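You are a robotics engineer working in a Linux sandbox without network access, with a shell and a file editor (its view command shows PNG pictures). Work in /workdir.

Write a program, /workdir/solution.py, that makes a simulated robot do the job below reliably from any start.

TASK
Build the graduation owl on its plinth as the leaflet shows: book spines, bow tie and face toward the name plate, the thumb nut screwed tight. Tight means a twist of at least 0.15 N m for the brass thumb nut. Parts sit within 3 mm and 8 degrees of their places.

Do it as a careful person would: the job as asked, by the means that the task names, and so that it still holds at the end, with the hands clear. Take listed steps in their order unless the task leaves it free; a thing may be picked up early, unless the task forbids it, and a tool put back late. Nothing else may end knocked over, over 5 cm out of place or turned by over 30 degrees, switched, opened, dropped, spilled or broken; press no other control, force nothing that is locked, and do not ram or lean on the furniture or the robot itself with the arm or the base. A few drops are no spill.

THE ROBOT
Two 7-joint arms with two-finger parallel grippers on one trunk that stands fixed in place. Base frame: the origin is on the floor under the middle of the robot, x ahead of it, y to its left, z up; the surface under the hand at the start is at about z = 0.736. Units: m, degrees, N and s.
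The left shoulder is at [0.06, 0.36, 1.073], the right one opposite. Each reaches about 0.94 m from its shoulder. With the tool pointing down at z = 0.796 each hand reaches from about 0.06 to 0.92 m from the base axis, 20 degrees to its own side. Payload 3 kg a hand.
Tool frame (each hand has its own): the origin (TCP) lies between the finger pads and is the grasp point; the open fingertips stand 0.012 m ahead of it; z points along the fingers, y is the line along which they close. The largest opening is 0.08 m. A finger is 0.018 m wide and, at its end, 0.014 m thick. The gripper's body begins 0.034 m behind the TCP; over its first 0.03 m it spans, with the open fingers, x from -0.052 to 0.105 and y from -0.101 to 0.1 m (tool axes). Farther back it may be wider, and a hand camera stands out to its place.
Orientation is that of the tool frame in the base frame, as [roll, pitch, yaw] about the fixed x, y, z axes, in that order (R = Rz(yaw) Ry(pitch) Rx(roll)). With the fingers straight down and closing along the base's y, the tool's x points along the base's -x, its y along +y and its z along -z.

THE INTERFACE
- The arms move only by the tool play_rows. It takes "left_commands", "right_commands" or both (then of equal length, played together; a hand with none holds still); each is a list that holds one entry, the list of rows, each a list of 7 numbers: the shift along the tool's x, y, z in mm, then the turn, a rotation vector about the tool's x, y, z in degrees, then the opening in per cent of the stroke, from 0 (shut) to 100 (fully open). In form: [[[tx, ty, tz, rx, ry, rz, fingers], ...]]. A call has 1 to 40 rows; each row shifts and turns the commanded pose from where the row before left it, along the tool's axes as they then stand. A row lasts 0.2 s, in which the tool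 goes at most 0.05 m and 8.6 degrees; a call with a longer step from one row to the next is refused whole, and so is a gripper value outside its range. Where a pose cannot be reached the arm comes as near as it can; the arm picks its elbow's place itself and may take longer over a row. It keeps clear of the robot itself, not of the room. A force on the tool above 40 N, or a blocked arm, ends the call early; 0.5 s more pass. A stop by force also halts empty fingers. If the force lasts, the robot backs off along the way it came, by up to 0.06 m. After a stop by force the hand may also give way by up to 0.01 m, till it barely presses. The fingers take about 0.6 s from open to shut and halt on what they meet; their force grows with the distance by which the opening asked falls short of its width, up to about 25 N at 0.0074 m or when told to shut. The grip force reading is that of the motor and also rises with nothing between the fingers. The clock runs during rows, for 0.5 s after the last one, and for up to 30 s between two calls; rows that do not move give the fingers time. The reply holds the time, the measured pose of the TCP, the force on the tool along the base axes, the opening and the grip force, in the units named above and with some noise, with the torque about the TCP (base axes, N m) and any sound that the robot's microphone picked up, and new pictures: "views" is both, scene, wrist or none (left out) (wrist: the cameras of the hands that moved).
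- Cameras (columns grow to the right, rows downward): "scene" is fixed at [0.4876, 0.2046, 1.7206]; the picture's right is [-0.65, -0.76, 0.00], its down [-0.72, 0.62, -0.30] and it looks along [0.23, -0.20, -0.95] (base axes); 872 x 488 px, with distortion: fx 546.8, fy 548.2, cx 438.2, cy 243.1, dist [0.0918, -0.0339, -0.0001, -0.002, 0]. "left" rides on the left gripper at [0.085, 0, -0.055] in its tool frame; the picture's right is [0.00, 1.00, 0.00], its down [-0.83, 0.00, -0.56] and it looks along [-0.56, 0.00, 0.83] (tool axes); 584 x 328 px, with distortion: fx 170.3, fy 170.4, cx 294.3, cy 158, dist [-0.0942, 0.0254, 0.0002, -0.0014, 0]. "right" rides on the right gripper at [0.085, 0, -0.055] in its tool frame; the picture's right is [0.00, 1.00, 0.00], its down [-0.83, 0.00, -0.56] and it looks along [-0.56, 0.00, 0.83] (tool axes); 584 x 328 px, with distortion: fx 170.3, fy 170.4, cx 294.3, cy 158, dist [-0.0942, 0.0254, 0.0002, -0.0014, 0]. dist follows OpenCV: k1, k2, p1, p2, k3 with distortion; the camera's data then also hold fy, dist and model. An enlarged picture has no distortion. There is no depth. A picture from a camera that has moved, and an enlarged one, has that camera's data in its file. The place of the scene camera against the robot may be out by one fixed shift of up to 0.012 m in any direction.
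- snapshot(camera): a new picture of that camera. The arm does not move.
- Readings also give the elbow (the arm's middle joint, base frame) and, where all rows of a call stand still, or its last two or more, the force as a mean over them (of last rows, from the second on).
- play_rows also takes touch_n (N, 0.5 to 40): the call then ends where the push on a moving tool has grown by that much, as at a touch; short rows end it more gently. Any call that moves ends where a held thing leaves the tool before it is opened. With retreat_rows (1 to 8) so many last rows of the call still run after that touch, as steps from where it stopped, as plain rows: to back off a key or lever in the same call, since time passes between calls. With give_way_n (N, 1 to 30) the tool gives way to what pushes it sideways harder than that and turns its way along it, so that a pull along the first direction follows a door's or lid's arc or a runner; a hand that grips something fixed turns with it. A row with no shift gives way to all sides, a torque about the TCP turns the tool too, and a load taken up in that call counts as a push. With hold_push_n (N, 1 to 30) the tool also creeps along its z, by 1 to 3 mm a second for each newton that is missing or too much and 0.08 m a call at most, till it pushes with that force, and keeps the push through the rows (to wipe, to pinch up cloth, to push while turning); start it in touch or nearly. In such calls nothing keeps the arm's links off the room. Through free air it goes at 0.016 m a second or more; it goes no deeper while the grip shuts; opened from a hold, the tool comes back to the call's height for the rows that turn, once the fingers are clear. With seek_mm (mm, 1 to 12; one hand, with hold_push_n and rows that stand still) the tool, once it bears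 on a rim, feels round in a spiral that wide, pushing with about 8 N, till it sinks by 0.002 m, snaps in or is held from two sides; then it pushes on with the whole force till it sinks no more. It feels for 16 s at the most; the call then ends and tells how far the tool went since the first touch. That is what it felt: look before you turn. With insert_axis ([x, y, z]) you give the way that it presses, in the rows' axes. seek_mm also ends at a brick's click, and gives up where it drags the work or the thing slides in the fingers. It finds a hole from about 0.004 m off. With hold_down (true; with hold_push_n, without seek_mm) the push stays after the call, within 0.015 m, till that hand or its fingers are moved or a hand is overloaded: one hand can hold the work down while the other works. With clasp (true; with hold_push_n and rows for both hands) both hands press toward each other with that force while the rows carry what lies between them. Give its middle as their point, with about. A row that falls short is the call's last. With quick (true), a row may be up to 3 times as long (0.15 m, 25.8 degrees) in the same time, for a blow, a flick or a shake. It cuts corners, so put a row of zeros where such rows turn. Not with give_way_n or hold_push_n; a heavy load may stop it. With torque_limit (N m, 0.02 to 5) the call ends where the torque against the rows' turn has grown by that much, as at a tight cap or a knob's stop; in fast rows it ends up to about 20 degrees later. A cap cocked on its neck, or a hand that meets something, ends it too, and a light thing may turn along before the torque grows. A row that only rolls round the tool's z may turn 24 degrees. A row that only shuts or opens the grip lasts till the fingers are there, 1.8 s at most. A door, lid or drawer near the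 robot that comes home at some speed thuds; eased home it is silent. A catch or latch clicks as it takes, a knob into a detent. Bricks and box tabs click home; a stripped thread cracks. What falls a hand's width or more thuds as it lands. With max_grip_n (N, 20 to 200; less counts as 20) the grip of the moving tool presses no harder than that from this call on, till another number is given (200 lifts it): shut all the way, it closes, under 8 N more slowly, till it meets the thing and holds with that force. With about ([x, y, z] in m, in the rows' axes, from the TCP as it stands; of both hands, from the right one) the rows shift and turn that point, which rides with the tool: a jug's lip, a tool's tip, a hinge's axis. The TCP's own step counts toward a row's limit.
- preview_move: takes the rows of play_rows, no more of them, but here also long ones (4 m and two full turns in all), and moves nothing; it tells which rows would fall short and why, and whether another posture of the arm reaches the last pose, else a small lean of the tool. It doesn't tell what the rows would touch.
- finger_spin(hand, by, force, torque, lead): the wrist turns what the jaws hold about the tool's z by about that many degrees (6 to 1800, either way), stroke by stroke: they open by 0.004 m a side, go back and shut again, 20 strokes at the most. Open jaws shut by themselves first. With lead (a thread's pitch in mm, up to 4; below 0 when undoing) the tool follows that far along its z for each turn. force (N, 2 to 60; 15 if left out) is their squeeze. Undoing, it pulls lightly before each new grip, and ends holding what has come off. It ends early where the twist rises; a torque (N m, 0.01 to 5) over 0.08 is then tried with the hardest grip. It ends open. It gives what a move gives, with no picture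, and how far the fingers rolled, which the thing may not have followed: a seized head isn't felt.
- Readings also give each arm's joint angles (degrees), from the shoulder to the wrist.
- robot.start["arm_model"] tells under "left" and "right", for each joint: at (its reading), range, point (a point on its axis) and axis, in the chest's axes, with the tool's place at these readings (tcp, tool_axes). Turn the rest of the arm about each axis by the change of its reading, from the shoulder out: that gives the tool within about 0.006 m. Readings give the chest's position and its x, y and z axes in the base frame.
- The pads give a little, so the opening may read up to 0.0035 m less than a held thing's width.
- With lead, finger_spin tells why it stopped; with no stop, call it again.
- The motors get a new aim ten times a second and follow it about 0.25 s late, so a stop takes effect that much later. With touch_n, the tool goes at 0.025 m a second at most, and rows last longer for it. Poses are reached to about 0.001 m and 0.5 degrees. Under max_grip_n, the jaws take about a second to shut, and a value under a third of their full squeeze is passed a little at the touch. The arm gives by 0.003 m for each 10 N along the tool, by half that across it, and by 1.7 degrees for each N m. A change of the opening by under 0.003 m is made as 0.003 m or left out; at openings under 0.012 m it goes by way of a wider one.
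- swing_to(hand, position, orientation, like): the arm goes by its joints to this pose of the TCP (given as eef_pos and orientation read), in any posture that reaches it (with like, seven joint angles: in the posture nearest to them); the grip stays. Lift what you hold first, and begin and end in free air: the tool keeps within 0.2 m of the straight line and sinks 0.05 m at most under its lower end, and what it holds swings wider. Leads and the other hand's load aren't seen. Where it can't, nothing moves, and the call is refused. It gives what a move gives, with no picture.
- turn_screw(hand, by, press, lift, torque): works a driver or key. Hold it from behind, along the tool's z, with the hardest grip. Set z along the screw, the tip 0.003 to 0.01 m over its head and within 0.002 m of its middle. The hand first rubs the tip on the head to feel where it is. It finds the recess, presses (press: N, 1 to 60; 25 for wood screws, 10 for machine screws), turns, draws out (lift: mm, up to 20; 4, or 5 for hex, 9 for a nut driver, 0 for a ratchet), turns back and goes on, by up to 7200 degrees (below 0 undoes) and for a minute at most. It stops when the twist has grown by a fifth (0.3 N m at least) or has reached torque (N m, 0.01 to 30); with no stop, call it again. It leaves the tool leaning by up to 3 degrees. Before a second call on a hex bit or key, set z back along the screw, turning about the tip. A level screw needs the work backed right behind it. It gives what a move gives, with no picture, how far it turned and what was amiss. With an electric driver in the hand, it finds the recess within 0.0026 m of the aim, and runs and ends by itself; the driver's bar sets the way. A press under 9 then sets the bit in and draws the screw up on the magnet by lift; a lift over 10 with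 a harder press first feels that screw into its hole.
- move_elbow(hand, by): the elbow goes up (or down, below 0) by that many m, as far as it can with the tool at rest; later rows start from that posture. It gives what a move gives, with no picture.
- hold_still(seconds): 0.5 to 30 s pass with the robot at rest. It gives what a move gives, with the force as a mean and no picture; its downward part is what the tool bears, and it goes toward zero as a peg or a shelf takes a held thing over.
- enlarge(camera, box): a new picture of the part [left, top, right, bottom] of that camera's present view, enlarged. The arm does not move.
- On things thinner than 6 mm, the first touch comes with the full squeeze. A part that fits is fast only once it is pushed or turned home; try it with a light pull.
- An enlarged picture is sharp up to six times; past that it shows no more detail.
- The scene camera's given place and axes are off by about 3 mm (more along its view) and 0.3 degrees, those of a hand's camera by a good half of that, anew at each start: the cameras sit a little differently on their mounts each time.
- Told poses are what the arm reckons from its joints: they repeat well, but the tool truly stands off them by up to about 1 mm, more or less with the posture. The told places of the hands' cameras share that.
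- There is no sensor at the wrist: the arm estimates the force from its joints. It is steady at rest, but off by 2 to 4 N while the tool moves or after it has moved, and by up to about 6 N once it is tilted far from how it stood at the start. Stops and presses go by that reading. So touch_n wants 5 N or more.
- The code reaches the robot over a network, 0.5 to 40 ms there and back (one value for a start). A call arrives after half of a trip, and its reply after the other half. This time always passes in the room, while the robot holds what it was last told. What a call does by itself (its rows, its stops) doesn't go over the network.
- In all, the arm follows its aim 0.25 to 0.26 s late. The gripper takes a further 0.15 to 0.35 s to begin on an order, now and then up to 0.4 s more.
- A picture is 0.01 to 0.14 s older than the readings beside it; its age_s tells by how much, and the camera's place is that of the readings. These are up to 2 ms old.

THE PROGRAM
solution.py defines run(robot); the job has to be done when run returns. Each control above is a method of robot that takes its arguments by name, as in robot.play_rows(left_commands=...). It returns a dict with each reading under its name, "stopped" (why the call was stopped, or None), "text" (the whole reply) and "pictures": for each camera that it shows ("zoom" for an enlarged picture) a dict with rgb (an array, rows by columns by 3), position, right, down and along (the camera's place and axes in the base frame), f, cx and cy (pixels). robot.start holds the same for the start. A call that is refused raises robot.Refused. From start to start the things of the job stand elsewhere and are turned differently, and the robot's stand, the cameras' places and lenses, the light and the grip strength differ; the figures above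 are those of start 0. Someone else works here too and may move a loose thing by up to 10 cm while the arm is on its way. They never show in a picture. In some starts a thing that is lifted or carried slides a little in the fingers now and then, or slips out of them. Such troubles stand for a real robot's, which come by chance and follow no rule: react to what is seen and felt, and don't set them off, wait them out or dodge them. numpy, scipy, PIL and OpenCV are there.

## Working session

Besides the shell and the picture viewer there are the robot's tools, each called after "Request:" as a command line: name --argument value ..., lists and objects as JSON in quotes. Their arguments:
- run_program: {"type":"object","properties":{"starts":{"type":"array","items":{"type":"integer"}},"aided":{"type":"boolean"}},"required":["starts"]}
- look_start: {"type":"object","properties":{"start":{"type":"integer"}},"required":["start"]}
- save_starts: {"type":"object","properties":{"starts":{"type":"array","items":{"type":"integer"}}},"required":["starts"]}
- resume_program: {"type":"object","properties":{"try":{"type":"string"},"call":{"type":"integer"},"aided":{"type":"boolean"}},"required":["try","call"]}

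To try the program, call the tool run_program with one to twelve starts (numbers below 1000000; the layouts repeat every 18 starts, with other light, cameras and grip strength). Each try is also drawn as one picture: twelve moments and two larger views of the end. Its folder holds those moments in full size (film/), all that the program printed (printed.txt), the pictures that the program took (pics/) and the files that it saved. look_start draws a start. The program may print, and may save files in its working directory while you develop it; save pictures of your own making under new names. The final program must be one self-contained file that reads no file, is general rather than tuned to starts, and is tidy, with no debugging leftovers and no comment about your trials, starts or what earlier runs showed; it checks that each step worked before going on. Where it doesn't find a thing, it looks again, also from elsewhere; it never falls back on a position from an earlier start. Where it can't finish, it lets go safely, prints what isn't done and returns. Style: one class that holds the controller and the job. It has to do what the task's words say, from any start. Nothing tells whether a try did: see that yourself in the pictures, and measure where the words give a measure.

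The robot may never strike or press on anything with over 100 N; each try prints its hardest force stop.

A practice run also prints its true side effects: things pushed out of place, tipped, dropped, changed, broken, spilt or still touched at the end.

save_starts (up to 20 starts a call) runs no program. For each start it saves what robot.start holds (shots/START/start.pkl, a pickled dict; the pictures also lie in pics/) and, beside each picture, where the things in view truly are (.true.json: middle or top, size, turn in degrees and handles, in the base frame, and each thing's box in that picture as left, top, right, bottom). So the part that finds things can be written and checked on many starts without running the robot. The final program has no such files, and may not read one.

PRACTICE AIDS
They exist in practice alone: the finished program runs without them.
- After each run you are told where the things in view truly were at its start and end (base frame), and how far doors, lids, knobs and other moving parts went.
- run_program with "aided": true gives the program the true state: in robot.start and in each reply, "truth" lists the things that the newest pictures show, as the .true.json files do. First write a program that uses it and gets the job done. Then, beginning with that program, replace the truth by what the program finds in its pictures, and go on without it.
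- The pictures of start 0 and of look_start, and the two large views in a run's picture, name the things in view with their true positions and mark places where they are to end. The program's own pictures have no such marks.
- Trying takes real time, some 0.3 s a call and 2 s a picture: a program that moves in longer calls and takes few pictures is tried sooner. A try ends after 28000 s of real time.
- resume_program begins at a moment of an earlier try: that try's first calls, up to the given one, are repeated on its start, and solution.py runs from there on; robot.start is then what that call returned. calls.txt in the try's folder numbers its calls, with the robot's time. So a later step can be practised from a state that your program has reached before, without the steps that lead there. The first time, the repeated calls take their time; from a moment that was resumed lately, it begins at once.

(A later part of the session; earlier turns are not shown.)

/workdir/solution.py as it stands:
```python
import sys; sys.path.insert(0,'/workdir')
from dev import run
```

```bash
cd /workdir; cat src/d_find.py
```

```text
def flipped(name, pose):
    """A part upside down in the same place, facing the same way."""
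    return pose @ shift(z=2 * SHAPES[name].middle[2]) @ turn(Y, 180)


def settle(name, pose, table):
    """The resting pose that a measured pose is close to, else that pose itself."""
    form = SHAPES[name]
    if name in REVERSIBLE and pose[2, 2] < -0.3:
        pose = flipped(name, pose)
    up = max((pose[:3, :3] @ rest[2, :3] for rest in RESTS[name]), key=lambda axis: axis[2])
    middle = placed(pose, form.middle[None])[0]
    flat = shift(*middle) @ turn(cross(up, Z), np.degrees(1)) @ shift(*-middle) @ pose
    over = placed(flat, form.corners)[:, 2].min() - table
    return shift(z=-over) @ flat if up[2] > 0.997 and abs(over) < 3 * MM else pose


def grade(form, pose, views, others, slack, reach=4 * MM, frame=np.eye(4)):
    """Fits a pose and rates it by its edges and its colours: about 1 to 1.7 for the real thing."""
    pose, share = fit(form, pose, views, slack, others, reach, frame)
    score, area = agreement(form, pose, views, others)
    return 1.5 * share + 0.6 * score / area, pose


def best_of(fits):
    """The best of some (grade, pose) pairs."""
    return max(fits, key=lambda pair: pair[0], default=(-1, None))


def locate(name, guesses, views, others, span, form=None):
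    """The best fit of a thing among rough guesses that may be off by span, and its grade."""
    form, tried, starts = form or SHAPES[name], [], []
    slack = (8, 8, 3, 12, 12, 20) if "wing" in name else (8, 8, 2, 1, 1, 20)
    ranked = sweep(form, guesses, views, span, others)
    for score, pose in ranked:
        if len(tried) < 6 and score > max(ranked[0][0] - 0.3, -0.3) and not any(near(pose, p, 1, 20) for p in starts):
            starts.append(pose)
            tried.append(grade(form, pose, views, others, slack, max(5 * MM, form.radius / 16)))
    quality, pose = best_of(tried + [(-1, guesses[0])])
    if quality > 0.5 and name in LOOK_ALIKE:
        return grade(form, facing(name, form, pose, views, others)[0], views, others, slack)
    return quality, pose


def facing(name, form, pose, views, others):
    """Of the turns in which a thing looks much alike, the one that the views favour, and the
    area in square millimetres by which they do."""
    poses = [pose @ turn(Z, angle) for angle in range(0, 360, LOOK_ALIKE[name])]
    scores = [agreement(form, p, views, others, 70)[0] for p in poses]
    return poses[int(np.argmax(scores))], np.diff(sorted(scores))[-1] / MM ** 2


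def tumble(name, point, views, others, count):
    """The best fit of a part round a point, and its grade, if it may lie any way up, and on or against other
    things. Its resting attitudes and so many more are tried, and the best are varied by less and less."""
    form, dice = SHAPES[name], np.random.default_rng(0)
    centre = shift(*centre_of(form))
    poses = [turn(axis) for axis in Rotation.from_quat(dice.normal(size=(count, 4))).as_rotvec(degrees=True)]
    poses = [shift(*point - (pose @ centre)[:3, 3]) @ pose for pose in poses + turned_about(name, 0, 0, RESTS[name])]
    for span, keep in ((12, 12), (6, 8), (3, 6), (2, 6)):
        best = []
        for _, pose in sweep(form, poses, views, span * MM, others, aloft=True):
            best += [pose] * (len(best) < keep and not any(near(pose, other, 1, 20) for other in best))
        poses = best + [pose @ centre @ turn(axis) @ inv(centre)
                        for pose in best for axis in dice.normal(0, span + 2, (10, 3))]
    return unmask(name, best_of(grade(form, pose, views, others, LOOSE) for pose in best)[1], views, others)


def unmask(name, pose, views, others):
    """The best fit, and its grade, among a pose of a fallen part and the turns and flips that look much like it."""
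    return best_of(grade(SHAPES[name], twin @ turn(Z, yaw), views, others, LOOSE)
                   for twin in (pose, flipped(name, pose)) for yaw in range(0, 360, 90 if name in LOOK_ALIKE else 360))


def tassel_swing(pose, views, others):
    """The tassel turned about the post to where it agrees best with some views; small turns are preferred."""
    return best_of((agreement(SHAPES["tassel"], pose @ turn(Z, yaw), views, others, 50)[0] / MM ** 2 - abs(yaw) / 3,
                    pose @ turn(Z, yaw)) for yaw in range(-180, 180, 4))[1]


def ground_map(views, paint, height, stride=1):
    """For each view and each cell of the table, the likeness of a paint at that height, and
    whether the view shows the cell."""
    points = np.dstack([GRID[::stride, ::stride], np.full(GRID[::stride, ::stride].shape[:2], height)])
    pixels = [project(view, points) for view in views]
    return (np.array([painted(view, paint, p) for view, p in zip(views, pixels)]),
            np.array([unscreened(view, p) for view, p in zip(views, pixels)]))


def consensus(views, paint, height, stride=1):
    like, seen = ground_map(views, paint, height, stride)
    return ((like * seen).sum(0) / np.maximum(seen.sum(0), min(2, len(views)))) ** 3


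def table_height(views):
    """The height at which the views agree on the books, made exact by their edges."""
    books = [name for name in SHAPES if "book" in name]
    heights = np.arange(0.66, 0.84, 0.004)
    overlap = [sum(consensus(views, SHAPES[name].solids[0].paint, z, 2).sum() for name in books) for z in heights]
    rough, found = map_table(views, heights[np.argmax(overlap)] - 14 * MM), []
    for name in books:
        quality, pose = search(name, SHAPES[name], views, rough, {}, RESTS[name][:1])
        if quality > 0.5:
            quality, pose = grade(SHAPES[name], pose, views, (), (8, 8, 15, 0.2, 0.2, 5), 6 * MM)
            found += [pose[2, 3]] * bool(quality > FOUND)
    return float(np.median(found)) if found else None


def map_table(views, height):
    """The table's height and maps of it: what some view shows in its grey, what is bare table,
    what is bulky or lies off the table, and what is covered but has table before and beside it."""
    like, seen = ground_map(views, PAINT["table"], height)
    clear = (like * seen).max(0)
    bulky = cv2.morphologyEx(np.uint8(clear < 0.5), cv2.MORPH_OPEN, np.ones((44, 44)))
    bulky = ndimage.binary_fill_holes(cv2.morphologyEx(bulky, cv2.MORPH_CLOSE, np.ones((44, 44))))
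    patches = ndimage.label(widen(np.uint8(clear < 0.5), 12 * MM) == 0)[0]
    bare = widen(np.uint8(patches == 1 + np.bincount(patches.ravel(), minlength=2)[1:].argmax()), 12 * MM)
    covered = np.maximum.accumulate(bare, 0) & np.maximum.accumulate(bare[:, ::-1], 1)[:, ::-1] & ~bare
    return Record(z=height, clear=clear, bare=bare > 0, bulky=widen(np.uint8(bulky), 8 * MM) > 0,
                  covered=covered > 0)


def peaks(merit):
    """The cells at which a map has its peaks, the highest first."""
    cells = np.argwhere((merit == ndimage.maximum_filter(merit, 15)) & (merit > 0.02))
    return sorted(cells, key=lambda cell: -merit[tuple(cell)])


def search(name, form, views, table, known, rests):
    """Looks for a thing all over the table, away from the known things."""
    seed = form.solids[0]
    centre = seed.corners.mean(0)
    radius = norm((seed.corners - centre)[:, :2], axis=1).max() / CELL
    like = consensus(views, seed.paint, table.z + np.median([placed(r, centre[None])[0, 2] for r in rests]))
    like[table.bulky] = 0
    if form is not SHAPES[name]:  # the plinth, hidden under its parts
        like = 1 - table.clear
    others = [(SHAPES[other], pose) for other, pose in known.items()]
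    like[widen(relief(others, below=table.z + 20 * MM), 10 * MM) > 0] = 0
    y, x = np.ogrid[-40:41, -40:41]
    ring = (abs(np.hypot(x, y) - radius - 4) < 2).astype(np.float32)
    merit = (ndimage.gaussian_filter(like, 0.4 * radius) - cv2.filter2D(like, -1, ring / ring.sum())) \
        * cv2.filter2D(table.clear, -1, ring / ring.sum()) ** 2
    best = (-1, None)
    for i, j in peaks(merit)[:4]:
        closest = best_views(views, np.r_[GRID[i, j], table.z + 15 * MM])
        quality, pose = locate(name, turned_about(name, GRID[i, j], table.z, rests), closest, others, 11 * MM, form)
        middle = placed(pose, form.middle[None])
        if quality > best[0] and all(norm(placed(p, f.middle[None]) - middle) > 15 * MM for f, p in others):
            best = quality, pose
        if best[0] > SURE:
            break
    return best


def hunt(name, views, table, others):
    """Looks for a fallen part at all heights, on and between other things too."""
    seed, heights = SHAPES[name].solids[0], table.z + np.arange(8, 70, 12) * MM
    radius = np.ptp(seed.corners, axis=0).max() / 2 / CELL * np.array([0, 1, 1])
    like = np.array([consensus(views, seed.paint, height) for height in heights])
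    merit = ndimage.gaussian_filter(like, 0.4 * radius) - ndimage.gaussian_filter(like, 1.5 * radius)
    printed = relief([(form, pose) for form, pose in others if form is SHAPES["leaflet"]]) > 0
    merit *= (table.bare | table.covered) & ~table.bulky & ~printed
    points = [np.r_[GRID[i, j], heights[k]] for k, i, j in peaks(merit)]
    for form, pose in others:
        for middle in [placed(pose, piece.corners).mean(0) for piece in form.solids if piece.paint == seed.paint]:
            points = [point for point in points if norm(point - middle) > 20 * MM]
    return best_of(tumble(name, point, best_views(views, point), others, 100) for point in points[:3])


def best_views(views, point, count=3):
    """The nearest views that show a point."""
    showing = [view for view in views if unscreened(view, project(view, point + box(1, 1, 1) * 15 * MM)).mean() > 0.7]
    return sorted(showing, key=lambda view: norm(view.position - point))[:count] or views[:1]


def turned_about(name, place, table, rests):
    """Poses of a thing in all its turns, with its main piece over a place on the table."""
    centre = SHAPES[name].solids[0].corners.mean(0)
    poses = [turn(Z, yaw) @ rest for rest in rests
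             for yaw in range(0, SYMMETRY.get(name, 360) if abs(rest[2, 2]) > 0.99 else 360, 15)]
    return [shift(*(place - placed(pose, centre[None])[0, :2]), table) @ pose for pose in poses]


def find_leaflet(views, table):
    """The leaflet at the back of the table, by the bright line along its foot, and how much of that shows."""
    pixels = [project(view, np.dstack([GRID, np.full(GRID.shape[:2], table.z + 4 * MM)])) for view in views]
    seen = np.array([unscreened(view, p) for view, p in zip(views, pixels)])
    light = (seen * [sample(view.rgb, p).min(-1) for view, p in zip(views, pixels)]).sum(0) / (seen.sum(0) + 1e-3)
    step = np.clip((np.roll(light, -2, 0) - np.roll(light, 2, 0)) / 0.12, 0, 1)
    step *= np.roll(table.bare, 5, 0) & (GRID[..., 0] > GRID[..., 0].mean())
    found = []
    for yaw in range(-110, -69):
        along, across, _ = np.moveaxis(np.dstack(np.mgrid[-40:41, -100:101, :1][..., 0]) @ turn(Z, yaw)[:3, :3], -1, 0)
        foot = np.clip(1 - abs(across), 0, 1) * np.where(abs(along) * CELL < 0.21, 1, -1) * CELL / 0.42
        match = cv2.filter2D(step, -1, foot, borderType=cv2.BORDER_CONSTANT)
        place = GRID[np.unravel_index(match.argmax(), match.shape)]
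        found.append((match.max(), shift(*place, table.z) @ turn(Z, yaw)))
    return best_of(found)


def widen(heights, margin):
    size = 2 * int(round(margin / CELL)) + 1
    return cv2.dilate(heights, cv2.getStructuringElement(cv2.MORPH_ELLIPSE, (size, size)))


def relief(things, below=np.inf):
    """The height of (shape, pose) pairs over each cell of the table's grid; 0 where there is none."""
    heights = np.zeros(GRID.shape[:2], np.float32)
    pieces = [placed(pose, piece.corners) for form, pose in things for piece in form.solids]
    for corners in sorted(pieces, key=lambda c: c[:, 2].max()):
        if corners[:, 2].min() < below:
            cells = np.round((corners[:, 1::-1] - GRID[0, 0, ::-1]) / CELL * 16).astype(np.int32)
            cv2.fillConvexPoly(heights, cv2.convexHull(cells), float(corners[:, 2].max()), shift=4)
    return heights
```

```bash
sleep 120; cat /tmp/bash_jobs.1000/5b92b600848b/stdout /tmp/bash_jobs.1000/5b92b600848b/stderr; ps aux | grep sim.py | head -3; tail -30 /workdir/tmp/sim.py
```

```text
agent    25977  0.0  0.0   4320  2624 ?        S    20:11   0:00 grep sim.py
        n=s.held.name;s.held=None;p=s.goal;f=SHAPES[n];up=p[:3,:3]@toppled(f,p[None,2,:3])[0];m=placed(p,f.middle[None])[0]
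        p=shift(*m)@turn(unit(cross(up,Z)),np.degrees(np.arccos(min(1,up[2]))))@shift(*-m)@p
        s.lost[n]=settle(n,shift(z=s.table.z-placed(p,f.corners)[:,2].min())@p,s.table.z);s.o[-1]+=f'ASIDE{p[2,:3].round(1)}'
    def mount(s,goal):
        n=s.held.name;s.held=None;s.known[n]=goal;s.tight=True;assert s.accept(n)
    def persist(s,step,*names):
        s.tried.clear()
        for k in range(8):
            try: s.survey();return step(*names)
            except Exception as e:
                if not isinstance(e,RuntimeError): import traceback;traceback.print_exc();break
                if 'no grip' in str(e) or 'well' in str(e): break
        n=names[0];s.o.append(f'DEAD:{n}{fmt(s.known.get(n))}');s.held=None
        pickle.dump({k:v for k,v in vars(s).items() if k not in('robot','troubles')},open(f'/workdir/tmp/dead/{s.tag}_{n}.pkl','wb'))
        s.known[n]=s.places(n)[0];s.tight=True;s.accept(n)
def make(k,mode='plain',seed=0):
    st=pickle.load(open('/workdir/shots/0/start.pkl','rb'));b=Sim(Record(start=st,Refused=ZeroDivisionError));b.reading=dict(st)
    if isinstance(k,str): vars(b).update(pickle.load(open(f'/workdir/tmp/dead/{k}.pkl','rb')));return b
    r=SRC[k];vars(b).update(pickle.load(open(f'/workdir/tmp/lay/{r}.pkl' if r<'021' or r[:3]=='033' else states(r)[1],'rb')))
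    b.clutter[b.table.bulky[tuple(np.int32((b.clutter[:,:2]-GRID[0,0])/CELL+.5).T)],2]=b.table.z+.032
    dz=b.known['red book'][2,3]-b.table.z;b.table.z+=dz
    for n,p in b.known.items():
        lo=placed(p,SHAPES[n].corners)[:,2].min()-b.table.z
        if abs(lo)<.006: b.known[n]=shift(z=-lo)@p
    b.mode,b.o,b.lost,b.hit,b.rng,b.tag=mode,[],{},set(),np.random.default_rng(seed*100+k),f'{mode}{seed}_{k}';return b
def one(a):
    cv2.setNumThreads(1);b=make(*a);t=time.time();owl.print=lambda *a:0;b.build()
    return f'{a[0]} {time.time()-t:.0f}s '+' '.join(b.o)
if __name__=='__main__':
    for l in Pool(1).imap(one,[(k,sys.argv[1],int(sys.argv[2])) for k in (list(map(int,sys.argv[3:])) or sorted(SRC))]): print(l,flush=True)
```

```bash
sleep 150; kill 25802 25800 2>/dev/null; sleep 1; cut -c1-260 /tmp/bash_jobs.1000/5b92b600848b/stdout
```

```text
3 48s red15_ red3 gre1 blu14_ blu1 bod3 win15h win3 sec10ASIDE[ 0.9 -0.   0.4] pli1_(775.8,75.3,743.5 y-105.0 t0.0) sec1 col6 hea1 mor6 tas3 nut5
4 28s red4 gre13_ gre2 blu5 bod3 win3 sec16h sec3 pli1_(590.0,55.0,737.6 y-165.0 t0.0) col9 hea1 mor2 tas2 nut20_ nut0
5 30s red15_ red4 gre15_ gre4 blu9 bod1 pli1_(786.3,188.9,736.5 y75.0 t0.0) win3 sec3 pli0_(775.0,242.5,736.5 y150.0 t0.0) col6 hea5 mor2 tas2 nut0
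6 93s pli2_(860.0,-105.0,743.6 y-105.0 t0.0) red40_ red29 gre29_ gre12 blu45_ blu26_ blu8 bod15_ bod4 pli2_(765.0,112.5,743.6 y-90.0 t0.0) win12 mor0_ sec32 col7 hea9 mor3 tas1 nut11_ nut0
7 52s red16_ red5 gre3 blu15 bod5 pli1_(722.5,357.5,739.6 y-120.0 t0.0) win17h win5 sec16~ sec2 col10 hea5 mor11 tas2 nut0
8 58s pli1_(778.1,118.2,743.4 y105.0 t0.0) red2 gre13_ gre2 blu2 bod2 pli0_(737.5,237.5,743.4 y90.0 t0.0) win20h win2 sec15h sec2 pli0_(780.0,340.0,743.4 y-15.0 t0.0) col1 hea3 mor7 tas1 nut15_ nut0
9 42s red16_ red4 gre16_ gre4 blu13 bod4 pli0_(727.5,195.0,742.6 y75.0 t0.0) win5 sec16h sec3 col8 hea4 mor2 tas2 nut0
10 53s red3 gre15 blu20_ blu2 bod4 win14~ win0 sec26h sec7 col17_ col0 hea5 mor0 tas4 nut1
11 56s red7 gre16_ gre5 blu16 bod4 pli0_(660.0,75.0,746.1 y90.0 t0.0) win17h win4 sec5 col4 hea11 mor0 tas2 nut0
12 36s red8 gre5 blu14 bod3 pli0_(700.0,294.6,740.3 y-90.0 t0.0) win1 sec22~ sec1 pli0_(655.0,360.0,740.3 y45.0 t0.0) hea5_ col7 hea1 mor0 tas2 nut0
13 67s pli0_(709.3,84.0,738.1 y75.0 t0.0) red3 gre8 blu7 bod3 win32h win4 sec47h sec20~ sec4 pli0_(640.0,307.5,738.1 y165.0 t0.0) col3 hea1 mor14_ mor0 tas7 nut16_ nut0
14 38s pli0_(790.0,290.0,752.5 y75.0 t0.0) red8_ red4 gre13_ gre2 blu21_ blu0 bod3 win6 sec18h sec6 col9 hea5 mor0 tas2 nut2
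15 46s red7 gre3 blu17_ blu5 bod2 pli1_(752.5,26.1,732.9 y-90.0 t0.0) win12 sec15~ sec1 col3 hea7 mor0 tas8 nut16_ nut1
16 33s red3 gre4 blu14 bod3 pli1_(772.5,185.0,745.7 y75.0 t0.0) win16~ win1 sec26ASIDE[0.9 0.  0.4] sec3 pli0_(665.0,62.5,745.7 y-30.0 t0.0) col3 hea3 mor0 tas2 nut2
17 37s pli1_(756.0,45.0,747.9 y90.0 t0.0) red4 gre7 blu11 bod1 pli1_(660.0,270.0,747.9 y90.0 t0.0) win9 sec35h sec3 col14_ col4 hea5 mor0 tas2 nut14_ nut1
19 93s pli1_(762.1,-4.8,732.0 y-150.0 t0.0) red19_ red3 gre17_ gre4 blu8 bod2 pli1_(692.5,10.0,732.0 y60.0 t0.0) win3 sec51h sec20h sec6 col3 hea4 mor0 tas2 nut19_ nut0
25 45s red16_ red5 gre3 blu15 bod5 pli1_(720.0,352.5,745.1 y-120.0 t0.0) win16h win4 sec16~ sec2 col14 hea2 mor11 tas2 nut0
30 29s red5 gre4 blu14 bod3 pli0_(678.5,294.2,744.5 y90.0 t0.0) win2 sec10 pli0_(652.5,360.0,744.5 y90.0 t0.0) hea7_ col7 hea0 mor0 tas2 nut0
100 55s red3 gre17_ gre2 blu20_ blu6 bod4 win14~ win0 sec30h sec11 col17_ col0 hea5 mor1 tas3 nut3
101 63s red7 gre17_ gre6 blu16 bod4 pli0_(660.0,155.0,742.0 y-75.0 t0.0) win5 sec16h sec4 pli0_(660.0,82.5,742.0 y30.0 t0.0) col8 hea1 mor0 tas2 nut0
```

```bash
cd /workdir; rm -rf tmp/src_063; cp -r src tmp/src_063; cp owl.py solution.py; python3 -c "import solution"; df -h /workdir | tail -1; du -sh runs
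```

```text
/dev/vda        252G   21G   61G  26% /
18G	runs
```

Request:
run_program --starts '[5022,5023,5024,5025,5026,5027]'

```text
start 5022: the program ran to its end; ended at 1244 s after 623 calls; force stops 0; side effects: none; picture: runs/064_start5022/film.png
truly, at the start (base frame, m): owl plinth middle [0.622, 0.129, 0.848], turned -21.0 degrees; red wooden book middle [0.65, 0.334, 0.758], turned -7.0 degrees; green wooden book middle [0.62, 0.431, 0.758], turned 68.0 degrees; blue wooden book middle [0.794, 0.216, 0.758], turned 156.0 degrees; owl body middle [0.749, 0.319, 0.776], turned 13.0 degrees; owl wing middle [0.836, -0.153, 0.773], turned 24.0 degrees; owl wing middle [0.809, -0.086, 0.773], turned -113.0 degrees; bow tie collar middle [0.615, -0.147, 0.756], turned -14.0 degrees; owl head middle [0.813, 0.086, 0.77], turned -18.0 degrees; mortarboard middle [0.845, -0.052, 0.758], turned -77.0 degrees; gold tassel middle [0.661, -0.033, 0.786], turned -113.0 degrees; brass thumb nut middle [0.734, 0.11, 0.757], turned -4.0 degrees; crayon box middle [0.578, -0.231, 0.763], turned -97.0 degrees; raisin box middle [0.571, -0.326, 0.763], turned -94.0 degrees; folded yellow t-shirt middle [0.841, -0.342, 0.785], turned -93.0 degrees; sticker box middle [0.564, -0.421, 0.763], turned -91.0 degrees
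truly, at the end (base frame, m): owl plinth middle [0.677, 0.265, 0.848], turned 171.0 degrees; red wooden book middle [0.677, 0.266, 0.772], turned 171.0 degrees; green wooden book middle [0.677, 0.266, 0.788], turned 171.0 degrees; blue wooden book middle [0.677, 0.266, 0.804], turned 171.0 degrees; owl body middle [0.677, 0.266, 0.838], turned 171.0 degrees; owl wing middle [0.701, 0.262, 0.843], turned -8.0 degrees; owl wing middle [0.652, 0.269, 0.843], turned 171.0 degrees; bow tie collar middle [0.678, 0.273, 0.87], turned 170.0 degrees; owl head middle [0.677, 0.269, 0.896], turned 169.0 degrees; mortarboard middle [0.677, 0.266, 0.924], turned -101.0 degrees; gold tassel middle [0.659, 0.276, 0.921], turned 152.0 degrees; brass thumb nut middle [0.677, 0.265, 0.945], turned -37.0 degrees; sticker box middle [0.564, -0.421, 0.763], turned -91.0 degrees; raisin box middle [0.571, -0.326, 0.763], turned -94.0 degrees; crayon box middle [0.578, -0.231, 0.763], turned -97.0 degrees
The owl is built and its nut is tight.

start 5023: the program ran to its end; ended at 1375 s after 658 calls; force stops 0; side effects: none; picture: runs/064_start5023/film.png
truly, at the start (base frame, m): owl plinth middle [0.763, -0.004, 0.845], turned -94.0 degrees; red wooden book middle [0.643, 0.145, 0.755], turned -93.0 degrees; green wooden book middle [0.63, 0.04, 0.755], turned -137.0 degrees; blue wooden book middle [0.732, 0.127, 0.755], turned 101.0 degrees; owl body middle [0.822, 0.158, 0.773], turned -12.0 degrees; owl wing middle [0.845, -0.07, 0.77], turned 77.0 degrees; owl wing middle [0.689, 0.209, 0.77], turned 39.0 degrees; bow tie collar middle [0.629, -0.238, 0.753], turned -156.0 degrees; owl head middle [0.847, 0.25, 0.767], turned 83.0 degrees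; mortarboard middle [0.811, -0.125, 0.755], turned -105.0 degrees; gold tassel middle [0.652, -0.115, 0.783], turned -122.0 degrees; brass thumb nut middle [0.841, 0.081, 0.754], turned -54.0 degrees; wing stand middle [0.622, -0.096, 0.776], turned -122.0 degrees; crayon box middle [0.569, -0.372, 0.76], turned -97.0 degrees; raisin box middle [0.562, -0.467, 0.76], turned -94.0 degrees; owl leaflet middle [0.996, -0.037, 0.879], turned -91.0 degrees
truly, at the end (base frame, m): owl plinth middle [0.626, 0.034, 0.845], turned -166.0 degrees; red wooden book middle [0.626, 0.034, 0.769], turned -166.0 degrees; green wooden book middle [0.626, 0.034, 0.785], turned -165.0 degrees; blue wooden book middle [0.626, 0.034, 0.8], turned -166.0 degrees; owl body middle [0.626, 0.034, 0.834], turned -166.0 degrees; owl wing middle [0.602, 0.028, 0.84], turned -166.0 degrees; owl wing middle [0.65, 0.04, 0.84], turned 15.0 degrees; bow tie collar middle [0.624, 0.041, 0.866], turned -167.0 degrees; owl head middle [0.626, 0.037, 0.892], turned -168.0 degrees; mortarboard middle [0.627, 0.033, 0.92], turned -78.0 degrees; gold tassel middle [0.605, 0.035, 0.918], turned 176.0 degrees; brass thumb nut middle [0.626, 0.034, 0.942], turned -116.0 degrees; crayon box middle [0.569, -0.372, 0.76], turned -97.0 degrees; raisin box middle [0.562, -0.467, 0.76], turned -94.0 degrees; sticker box middle [0.556, -0.561, 0.76], turned -91.0 degrees
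The owl is built and its nut is tight.

start 5024: the program ran to its end; ended at 1210 s after 565 calls; force stops 0; side effects: none; picture: runs/064_start5024/film.png
truly, at the start (base frame, m): owl plinth middle [0.776, 0.243, 0.848], turned 93.0 degrees; red wooden book middle [0.66, 0.286, 0.758], turned 133.0 degrees; green wooden book middle [0.883, 0.474, 0.758], turned 125.0 degrees; blue wooden book middle [0.64, 0.146, 0.758], turned 166.0 degrees; owl body middle [0.645, 0.415, 0.776], turned -173.0 degrees; owl wing middle [0.634, -0.069, 0.773], turned 151.0 degrees; owl wing middle [0.856, 0.266, 0.773], turned 139.0 degrees; bow tie collar middle [0.772, 0.11, 0.756], turned -43.0 degrees; owl head middle [0.743, 0.417, 0.77], turned 99.0 degrees; mortarboard middle [0.797, -0.052, 0.758], turned 114.0 degrees; gold tassel middle [0.675, 0.045, 0.786], turned -80.0 degrees; brass thumb nut middle [0.841, 0.114, 0.757], turned 67.0 degrees; wing stand middle [0.64, 0.04, 0.779], turned -80.0 degrees; crayon box middle [0.63, -0.215, 0.763], turned -87.0 degrees; raisin box middle [0.641, -0.309, 0.763], turned -84.0 degrees
truly, at the end (base frame, m): owl plinth middle [0.758, 0.333, 0.848], turned -28.0 degrees; red wooden book middle [0.758, 0.333, 0.772], turned -28.0 degrees; green wooden book middle [0.758, 0.333, 0.788], turned -28.0 degrees; blue wooden book middle [0.758, 0.333, 0.804], turned -28.0 degrees; owl body middle [0.758, 0.333, 0.838], turned -28.0 degrees; owl wing middle [0.78, 0.321, 0.843], turned -28.0 degrees; owl wing middle [0.736, 0.344, 0.843], turned 152.0 degrees; bow tie collar middle [0.754, 0.326, 0.87], turned -28.0 degrees; owl head middle [0.756, 0.33, 0.896], turned -29.0 degrees; mortarboard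 middle [0.758, 0.333, 0.924], turned 61.0 degrees; gold tassel middle [0.773, 0.318, 0.921], turned -45.0 degrees; brass thumb nut middle [0.758, 0.333, 0.945], turned -158.0 degrees; raisin box middle [0.641, -0.309, 0.763], turned -84.0 degrees; sticker box middle [0.651, -0.404, 0.763], turned -81.0 degrees; crayon box middle [0.63, -0.215, 0.763], turned -87.0 degrees
The owl is built and its nut is tight.

start 5025: the program ran to its end; ended at 1548 s after 805 calls; force stops 0; side effects: none; picture: runs/064_start5025/film.png
truly, at the start (base frame, m): owl plinth middle [0.798, 0.076, 0.845], turned -137.0 degrees; red wooden book middle [0.566, 0.146, 0.755], turned 162.0 degrees; green wooden book middle [0.612, 0.325, 0.755], turned 8.0 degrees; blue wooden book middle [0.688, 0.214, 0.755], turned -164.0 degrees; owl body middle [0.813, 0.243, 0.773], turned 137.0 degrees; owl wing middle [0.558, -0.056, 0.754], turned -78.0 degrees; owl wing middle [0.533, -0.157, 0.77], turned 30.0 degrees; bow tie collar middle [0.577, 0.027, 0.753], turned -171.0 degrees; owl head middle [0.672, 0.117, 0.767], turned -174.0 degrees; mortarboard middle [0.777, -0.091, 0.755], turned -20.0 degrees; gold tassel middle [0.688, -0.086, 0.783], turned -78.0 degrees; brass thumb nut middle [0.555, -0.11, 0.754], turned -78.0 degrees; wing stand middle [0.654, -0.093, 0.776], turned -78.0 degrees; crayon box middle [0.584, -0.342, 0.76], turned -90.0 degrees; raisin box middle [0.588, -0.436, 0.76], turned -87.0 degrees; sticker box middle [0.592, -0.531, 0.76], turned -84.0 degrees
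truly, at the end (base frame, m): owl plinth middle [0.789, 0.085, 0.845], turned -125.0 degrees; red wooden book middle [0.79, 0.085, 0.769], turned -125.0 degrees; green wooden book middle [0.79, 0.085, 0.785], turned -125.0 degrees; blue wooden book middle [0.79, 0.085, 0.801], turned -126.0 degrees; owl body middle [0.79, 0.085, 0.835], turned -126.0 degrees; owl wing middle [0.804, 0.105, 0.84], turned 55.0 degrees; owl wing middle [0.775, 0.065, 0.84], turned -126.0 degrees; bow tie collar middle [0.784, 0.089, 0.866], turned -126.0 degrees; owl head middle [0.787, 0.087, 0.892], turned -127.0 degrees; mortarboard middle [0.79, 0.085, 0.92], turned -37.0 degrees; gold tassel middle [0.773, 0.073, 0.918], turned -143.0 degrees; brass thumb nut middle [0.789, 0.085, 0.942], turned -23.0 degrees; crayon box middle [0.584, -0.342, 0.76], turned -90.0 degrees; raisin box middle [0.588, -0.436, 0.76], turned -87.0 degrees; sticker box middle [0.592, -0.531, 0.76], turned -84.0 degrees
Trouble: the head is not where it was.
The owl is built and its nut is tight.

start 5026: the program ran to its end; ended at 1291 s after 658 calls; force stops 0; side effects: none; picture: runs/064_start5026/film.png
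truly, at the start (base frame, m): owl plinth middle [0.764, 0.04, 0.844], turned -80.0 degrees; red wooden book middle [0.605, 0.215, 0.754], turned -106.0 degrees; green wooden book middle [0.7, 0.327, 0.754], turned 124.0 degrees; blue wooden book middle [0.722, 0.203, 0.754], turned -75.0 degrees; owl body middle [0.818, 0.237, 0.772], turned -149.0 degrees; owl wing middle [0.572, 0.023, 0.769], turned 84.0 degrees; owl wing middle [0.664, 0.111, 0.769], turned 168.0 degrees; bow tie collar middle [0.86, -0.059, 0.752], turned -166.0 degrees; owl head middle [0.817, 0.15, 0.766], turned 2.0 degrees; mortarboard middle [0.807, -0.171, 0.754], turned -42.0 degrees; gold tassel middle [0.698, -0.129, 0.782], turned -106.0 degrees; brass thumb nut middle [0.851, 0.045, 0.753], turned 152.0 degrees; wing stand middle [0.665, -0.119, 0.775], turned -106.0 degrees; crayon box middle [0.62, -0.343, 0.759], turned -89.0 degrees; raisin box middle [0.627, -0.438, 0.759], turned -86.0 degrees
truly, at the end (base frame, m): owl plinth middle [0.59, 0.058, 0.844], turned 144.0 degrees; red wooden book middle [0.59, 0.058, 0.768], turned 143.0 degrees; green wooden book middle [0.59, 0.058, 0.784], turned 143.0 degrees; blue wooden book middle [0.59, 0.058, 0.8], turned 143.0 degrees; owl body middle [0.59, 0.058, 0.834], turned 143.0 degrees; owl wing middle [0.61, 0.043, 0.839], turned -37.0 degrees; owl wing middle [0.57, 0.073, 0.839], turned 143.0 degrees; bow tie collar middle [0.595, 0.064, 0.865], turned 142.0 degrees; owl head middle [0.592, 0.061, 0.891], turned 140.0 degrees; mortarboard middle [0.59, 0.058, 0.919], turned -40.0 degrees; gold tassel middle [0.581, 0.076, 0.917], turned 118.0 degrees; brass thumb nut middle [0.59, 0.058, 0.941], turned 47.0 degrees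; crayon box middle [0.62, -0.343, 0.759], turned -89.0 degrees; raisin box middle [0.627, -0.438, 0.759], turned -86.0 degrees; sticker box middle [0.634, -0.533, 0.759], turned -83.0 degrees
Trouble: the head is not where it was.
The owl is built and its nut is tight.

start 5027: the program ran to its end; ended at 1264 s after 584 calls; force stops 0; side effects: none; picture: runs/064_start5027/film.png
truly, at the start (base frame, m): owl plinth middle [0.829, 0.19, 0.841], turned 121.0 degrees; red wooden book middle [0.621, 0.284, 0.751], turned 83.0 degrees; green wooden book middle [0.886, 0.49, 0.751], turned 16.0 degrees; blue wooden book middle [0.743, 0.407, 0.751], turned 140.0 degrees; owl body middle [0.618, 0.509, 0.769], turned -3.0 degrees; owl wing middle [0.561, -0.127, 0.766], turned 67.0 degrees; owl wing middle [0.618, 0.339, 0.766], turned 51.0 degrees; bow tie collar middle [0.744, -0.093, 0.749], turned 45.0 degrees; owl head middle [0.859, 0.024, 0.763], turned -175.0 degrees; mortarboard middle [0.595, 0.173, 0.751], turned -135.0 degrees; gold tassel middle [0.667, 0.054, 0.779], turned -69.0 degrees; brass thumb nut middle [0.682, -0.076, 0.75], turned 174.0 degrees; wing stand middle [0.634, 0.042, 0.772], turned -69.0 degrees; crayon box middle [0.6, -0.199, 0.756], turned -91.0 degrees; raisin box middle [0.603, -0.294, 0.756], turned -88.0 degrees
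truly, at the end (base frame, m): owl plinth middle [0.798, 0.18, 0.841], turned 40.0 degrees; red wooden book middle [0.797, 0.18, 0.765], turned 40.0 degrees; green wooden book middle [0.798, 0.18, 0.781], turned 40.0 degrees; blue wooden book middle [0.798, 0.18, 0.797], turned 41.0 degrees; owl body middle [0.798, 0.18, 0.831], turned 40.0 degrees; owl wing middle [0.779, 0.164, 0.836], turned -140.0 degrees; owl wing middle [0.817, 0.196, 0.836], turned 40.0 degrees; bow tie collar middle [0.803, 0.175, 0.862], turned 39.0 degrees; owl head middle [0.799, 0.178, 0.888], turned 39.0 degrees; mortarboard middle [0.798, 0.18, 0.916], turned -141.0 degrees; gold tassel middle [0.818, 0.188, 0.914], turned 19.0 degrees; brass thumb nut middle [0.798, 0.18, 0.938], turned -138.0 degrees; sticker box middle [0.607, -0.389, 0.756], turned -85.0 degrees; raisin box middle [0.603, -0.294, 0.756], turned -88.0 degrees; crayon box middle [0.6, -0.199, 0.756], turned -91.0 degrees
The owl is built and its nut is tight.
```

```bash
cd /workdir; cmp owl.py solution.py && echo same; ls runs | tail -8; cat runs/064_start50*/printed.txt
```

```text
same
062_start5020
062_start5021
064_start5022
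064_start5023
064_start5024
064_start5025
064_start5026
064_start5027
The owl is built and its nut is tight.
The owl is built and its nut is tight.
The owl is built and its nut is tight.
Trouble: the head is not where it was.
The owl is built and its nut is tight.
Trouble: the head is not where it was.
The owl is built and its nut is tight.
The owl is built and its nut is tight.
```

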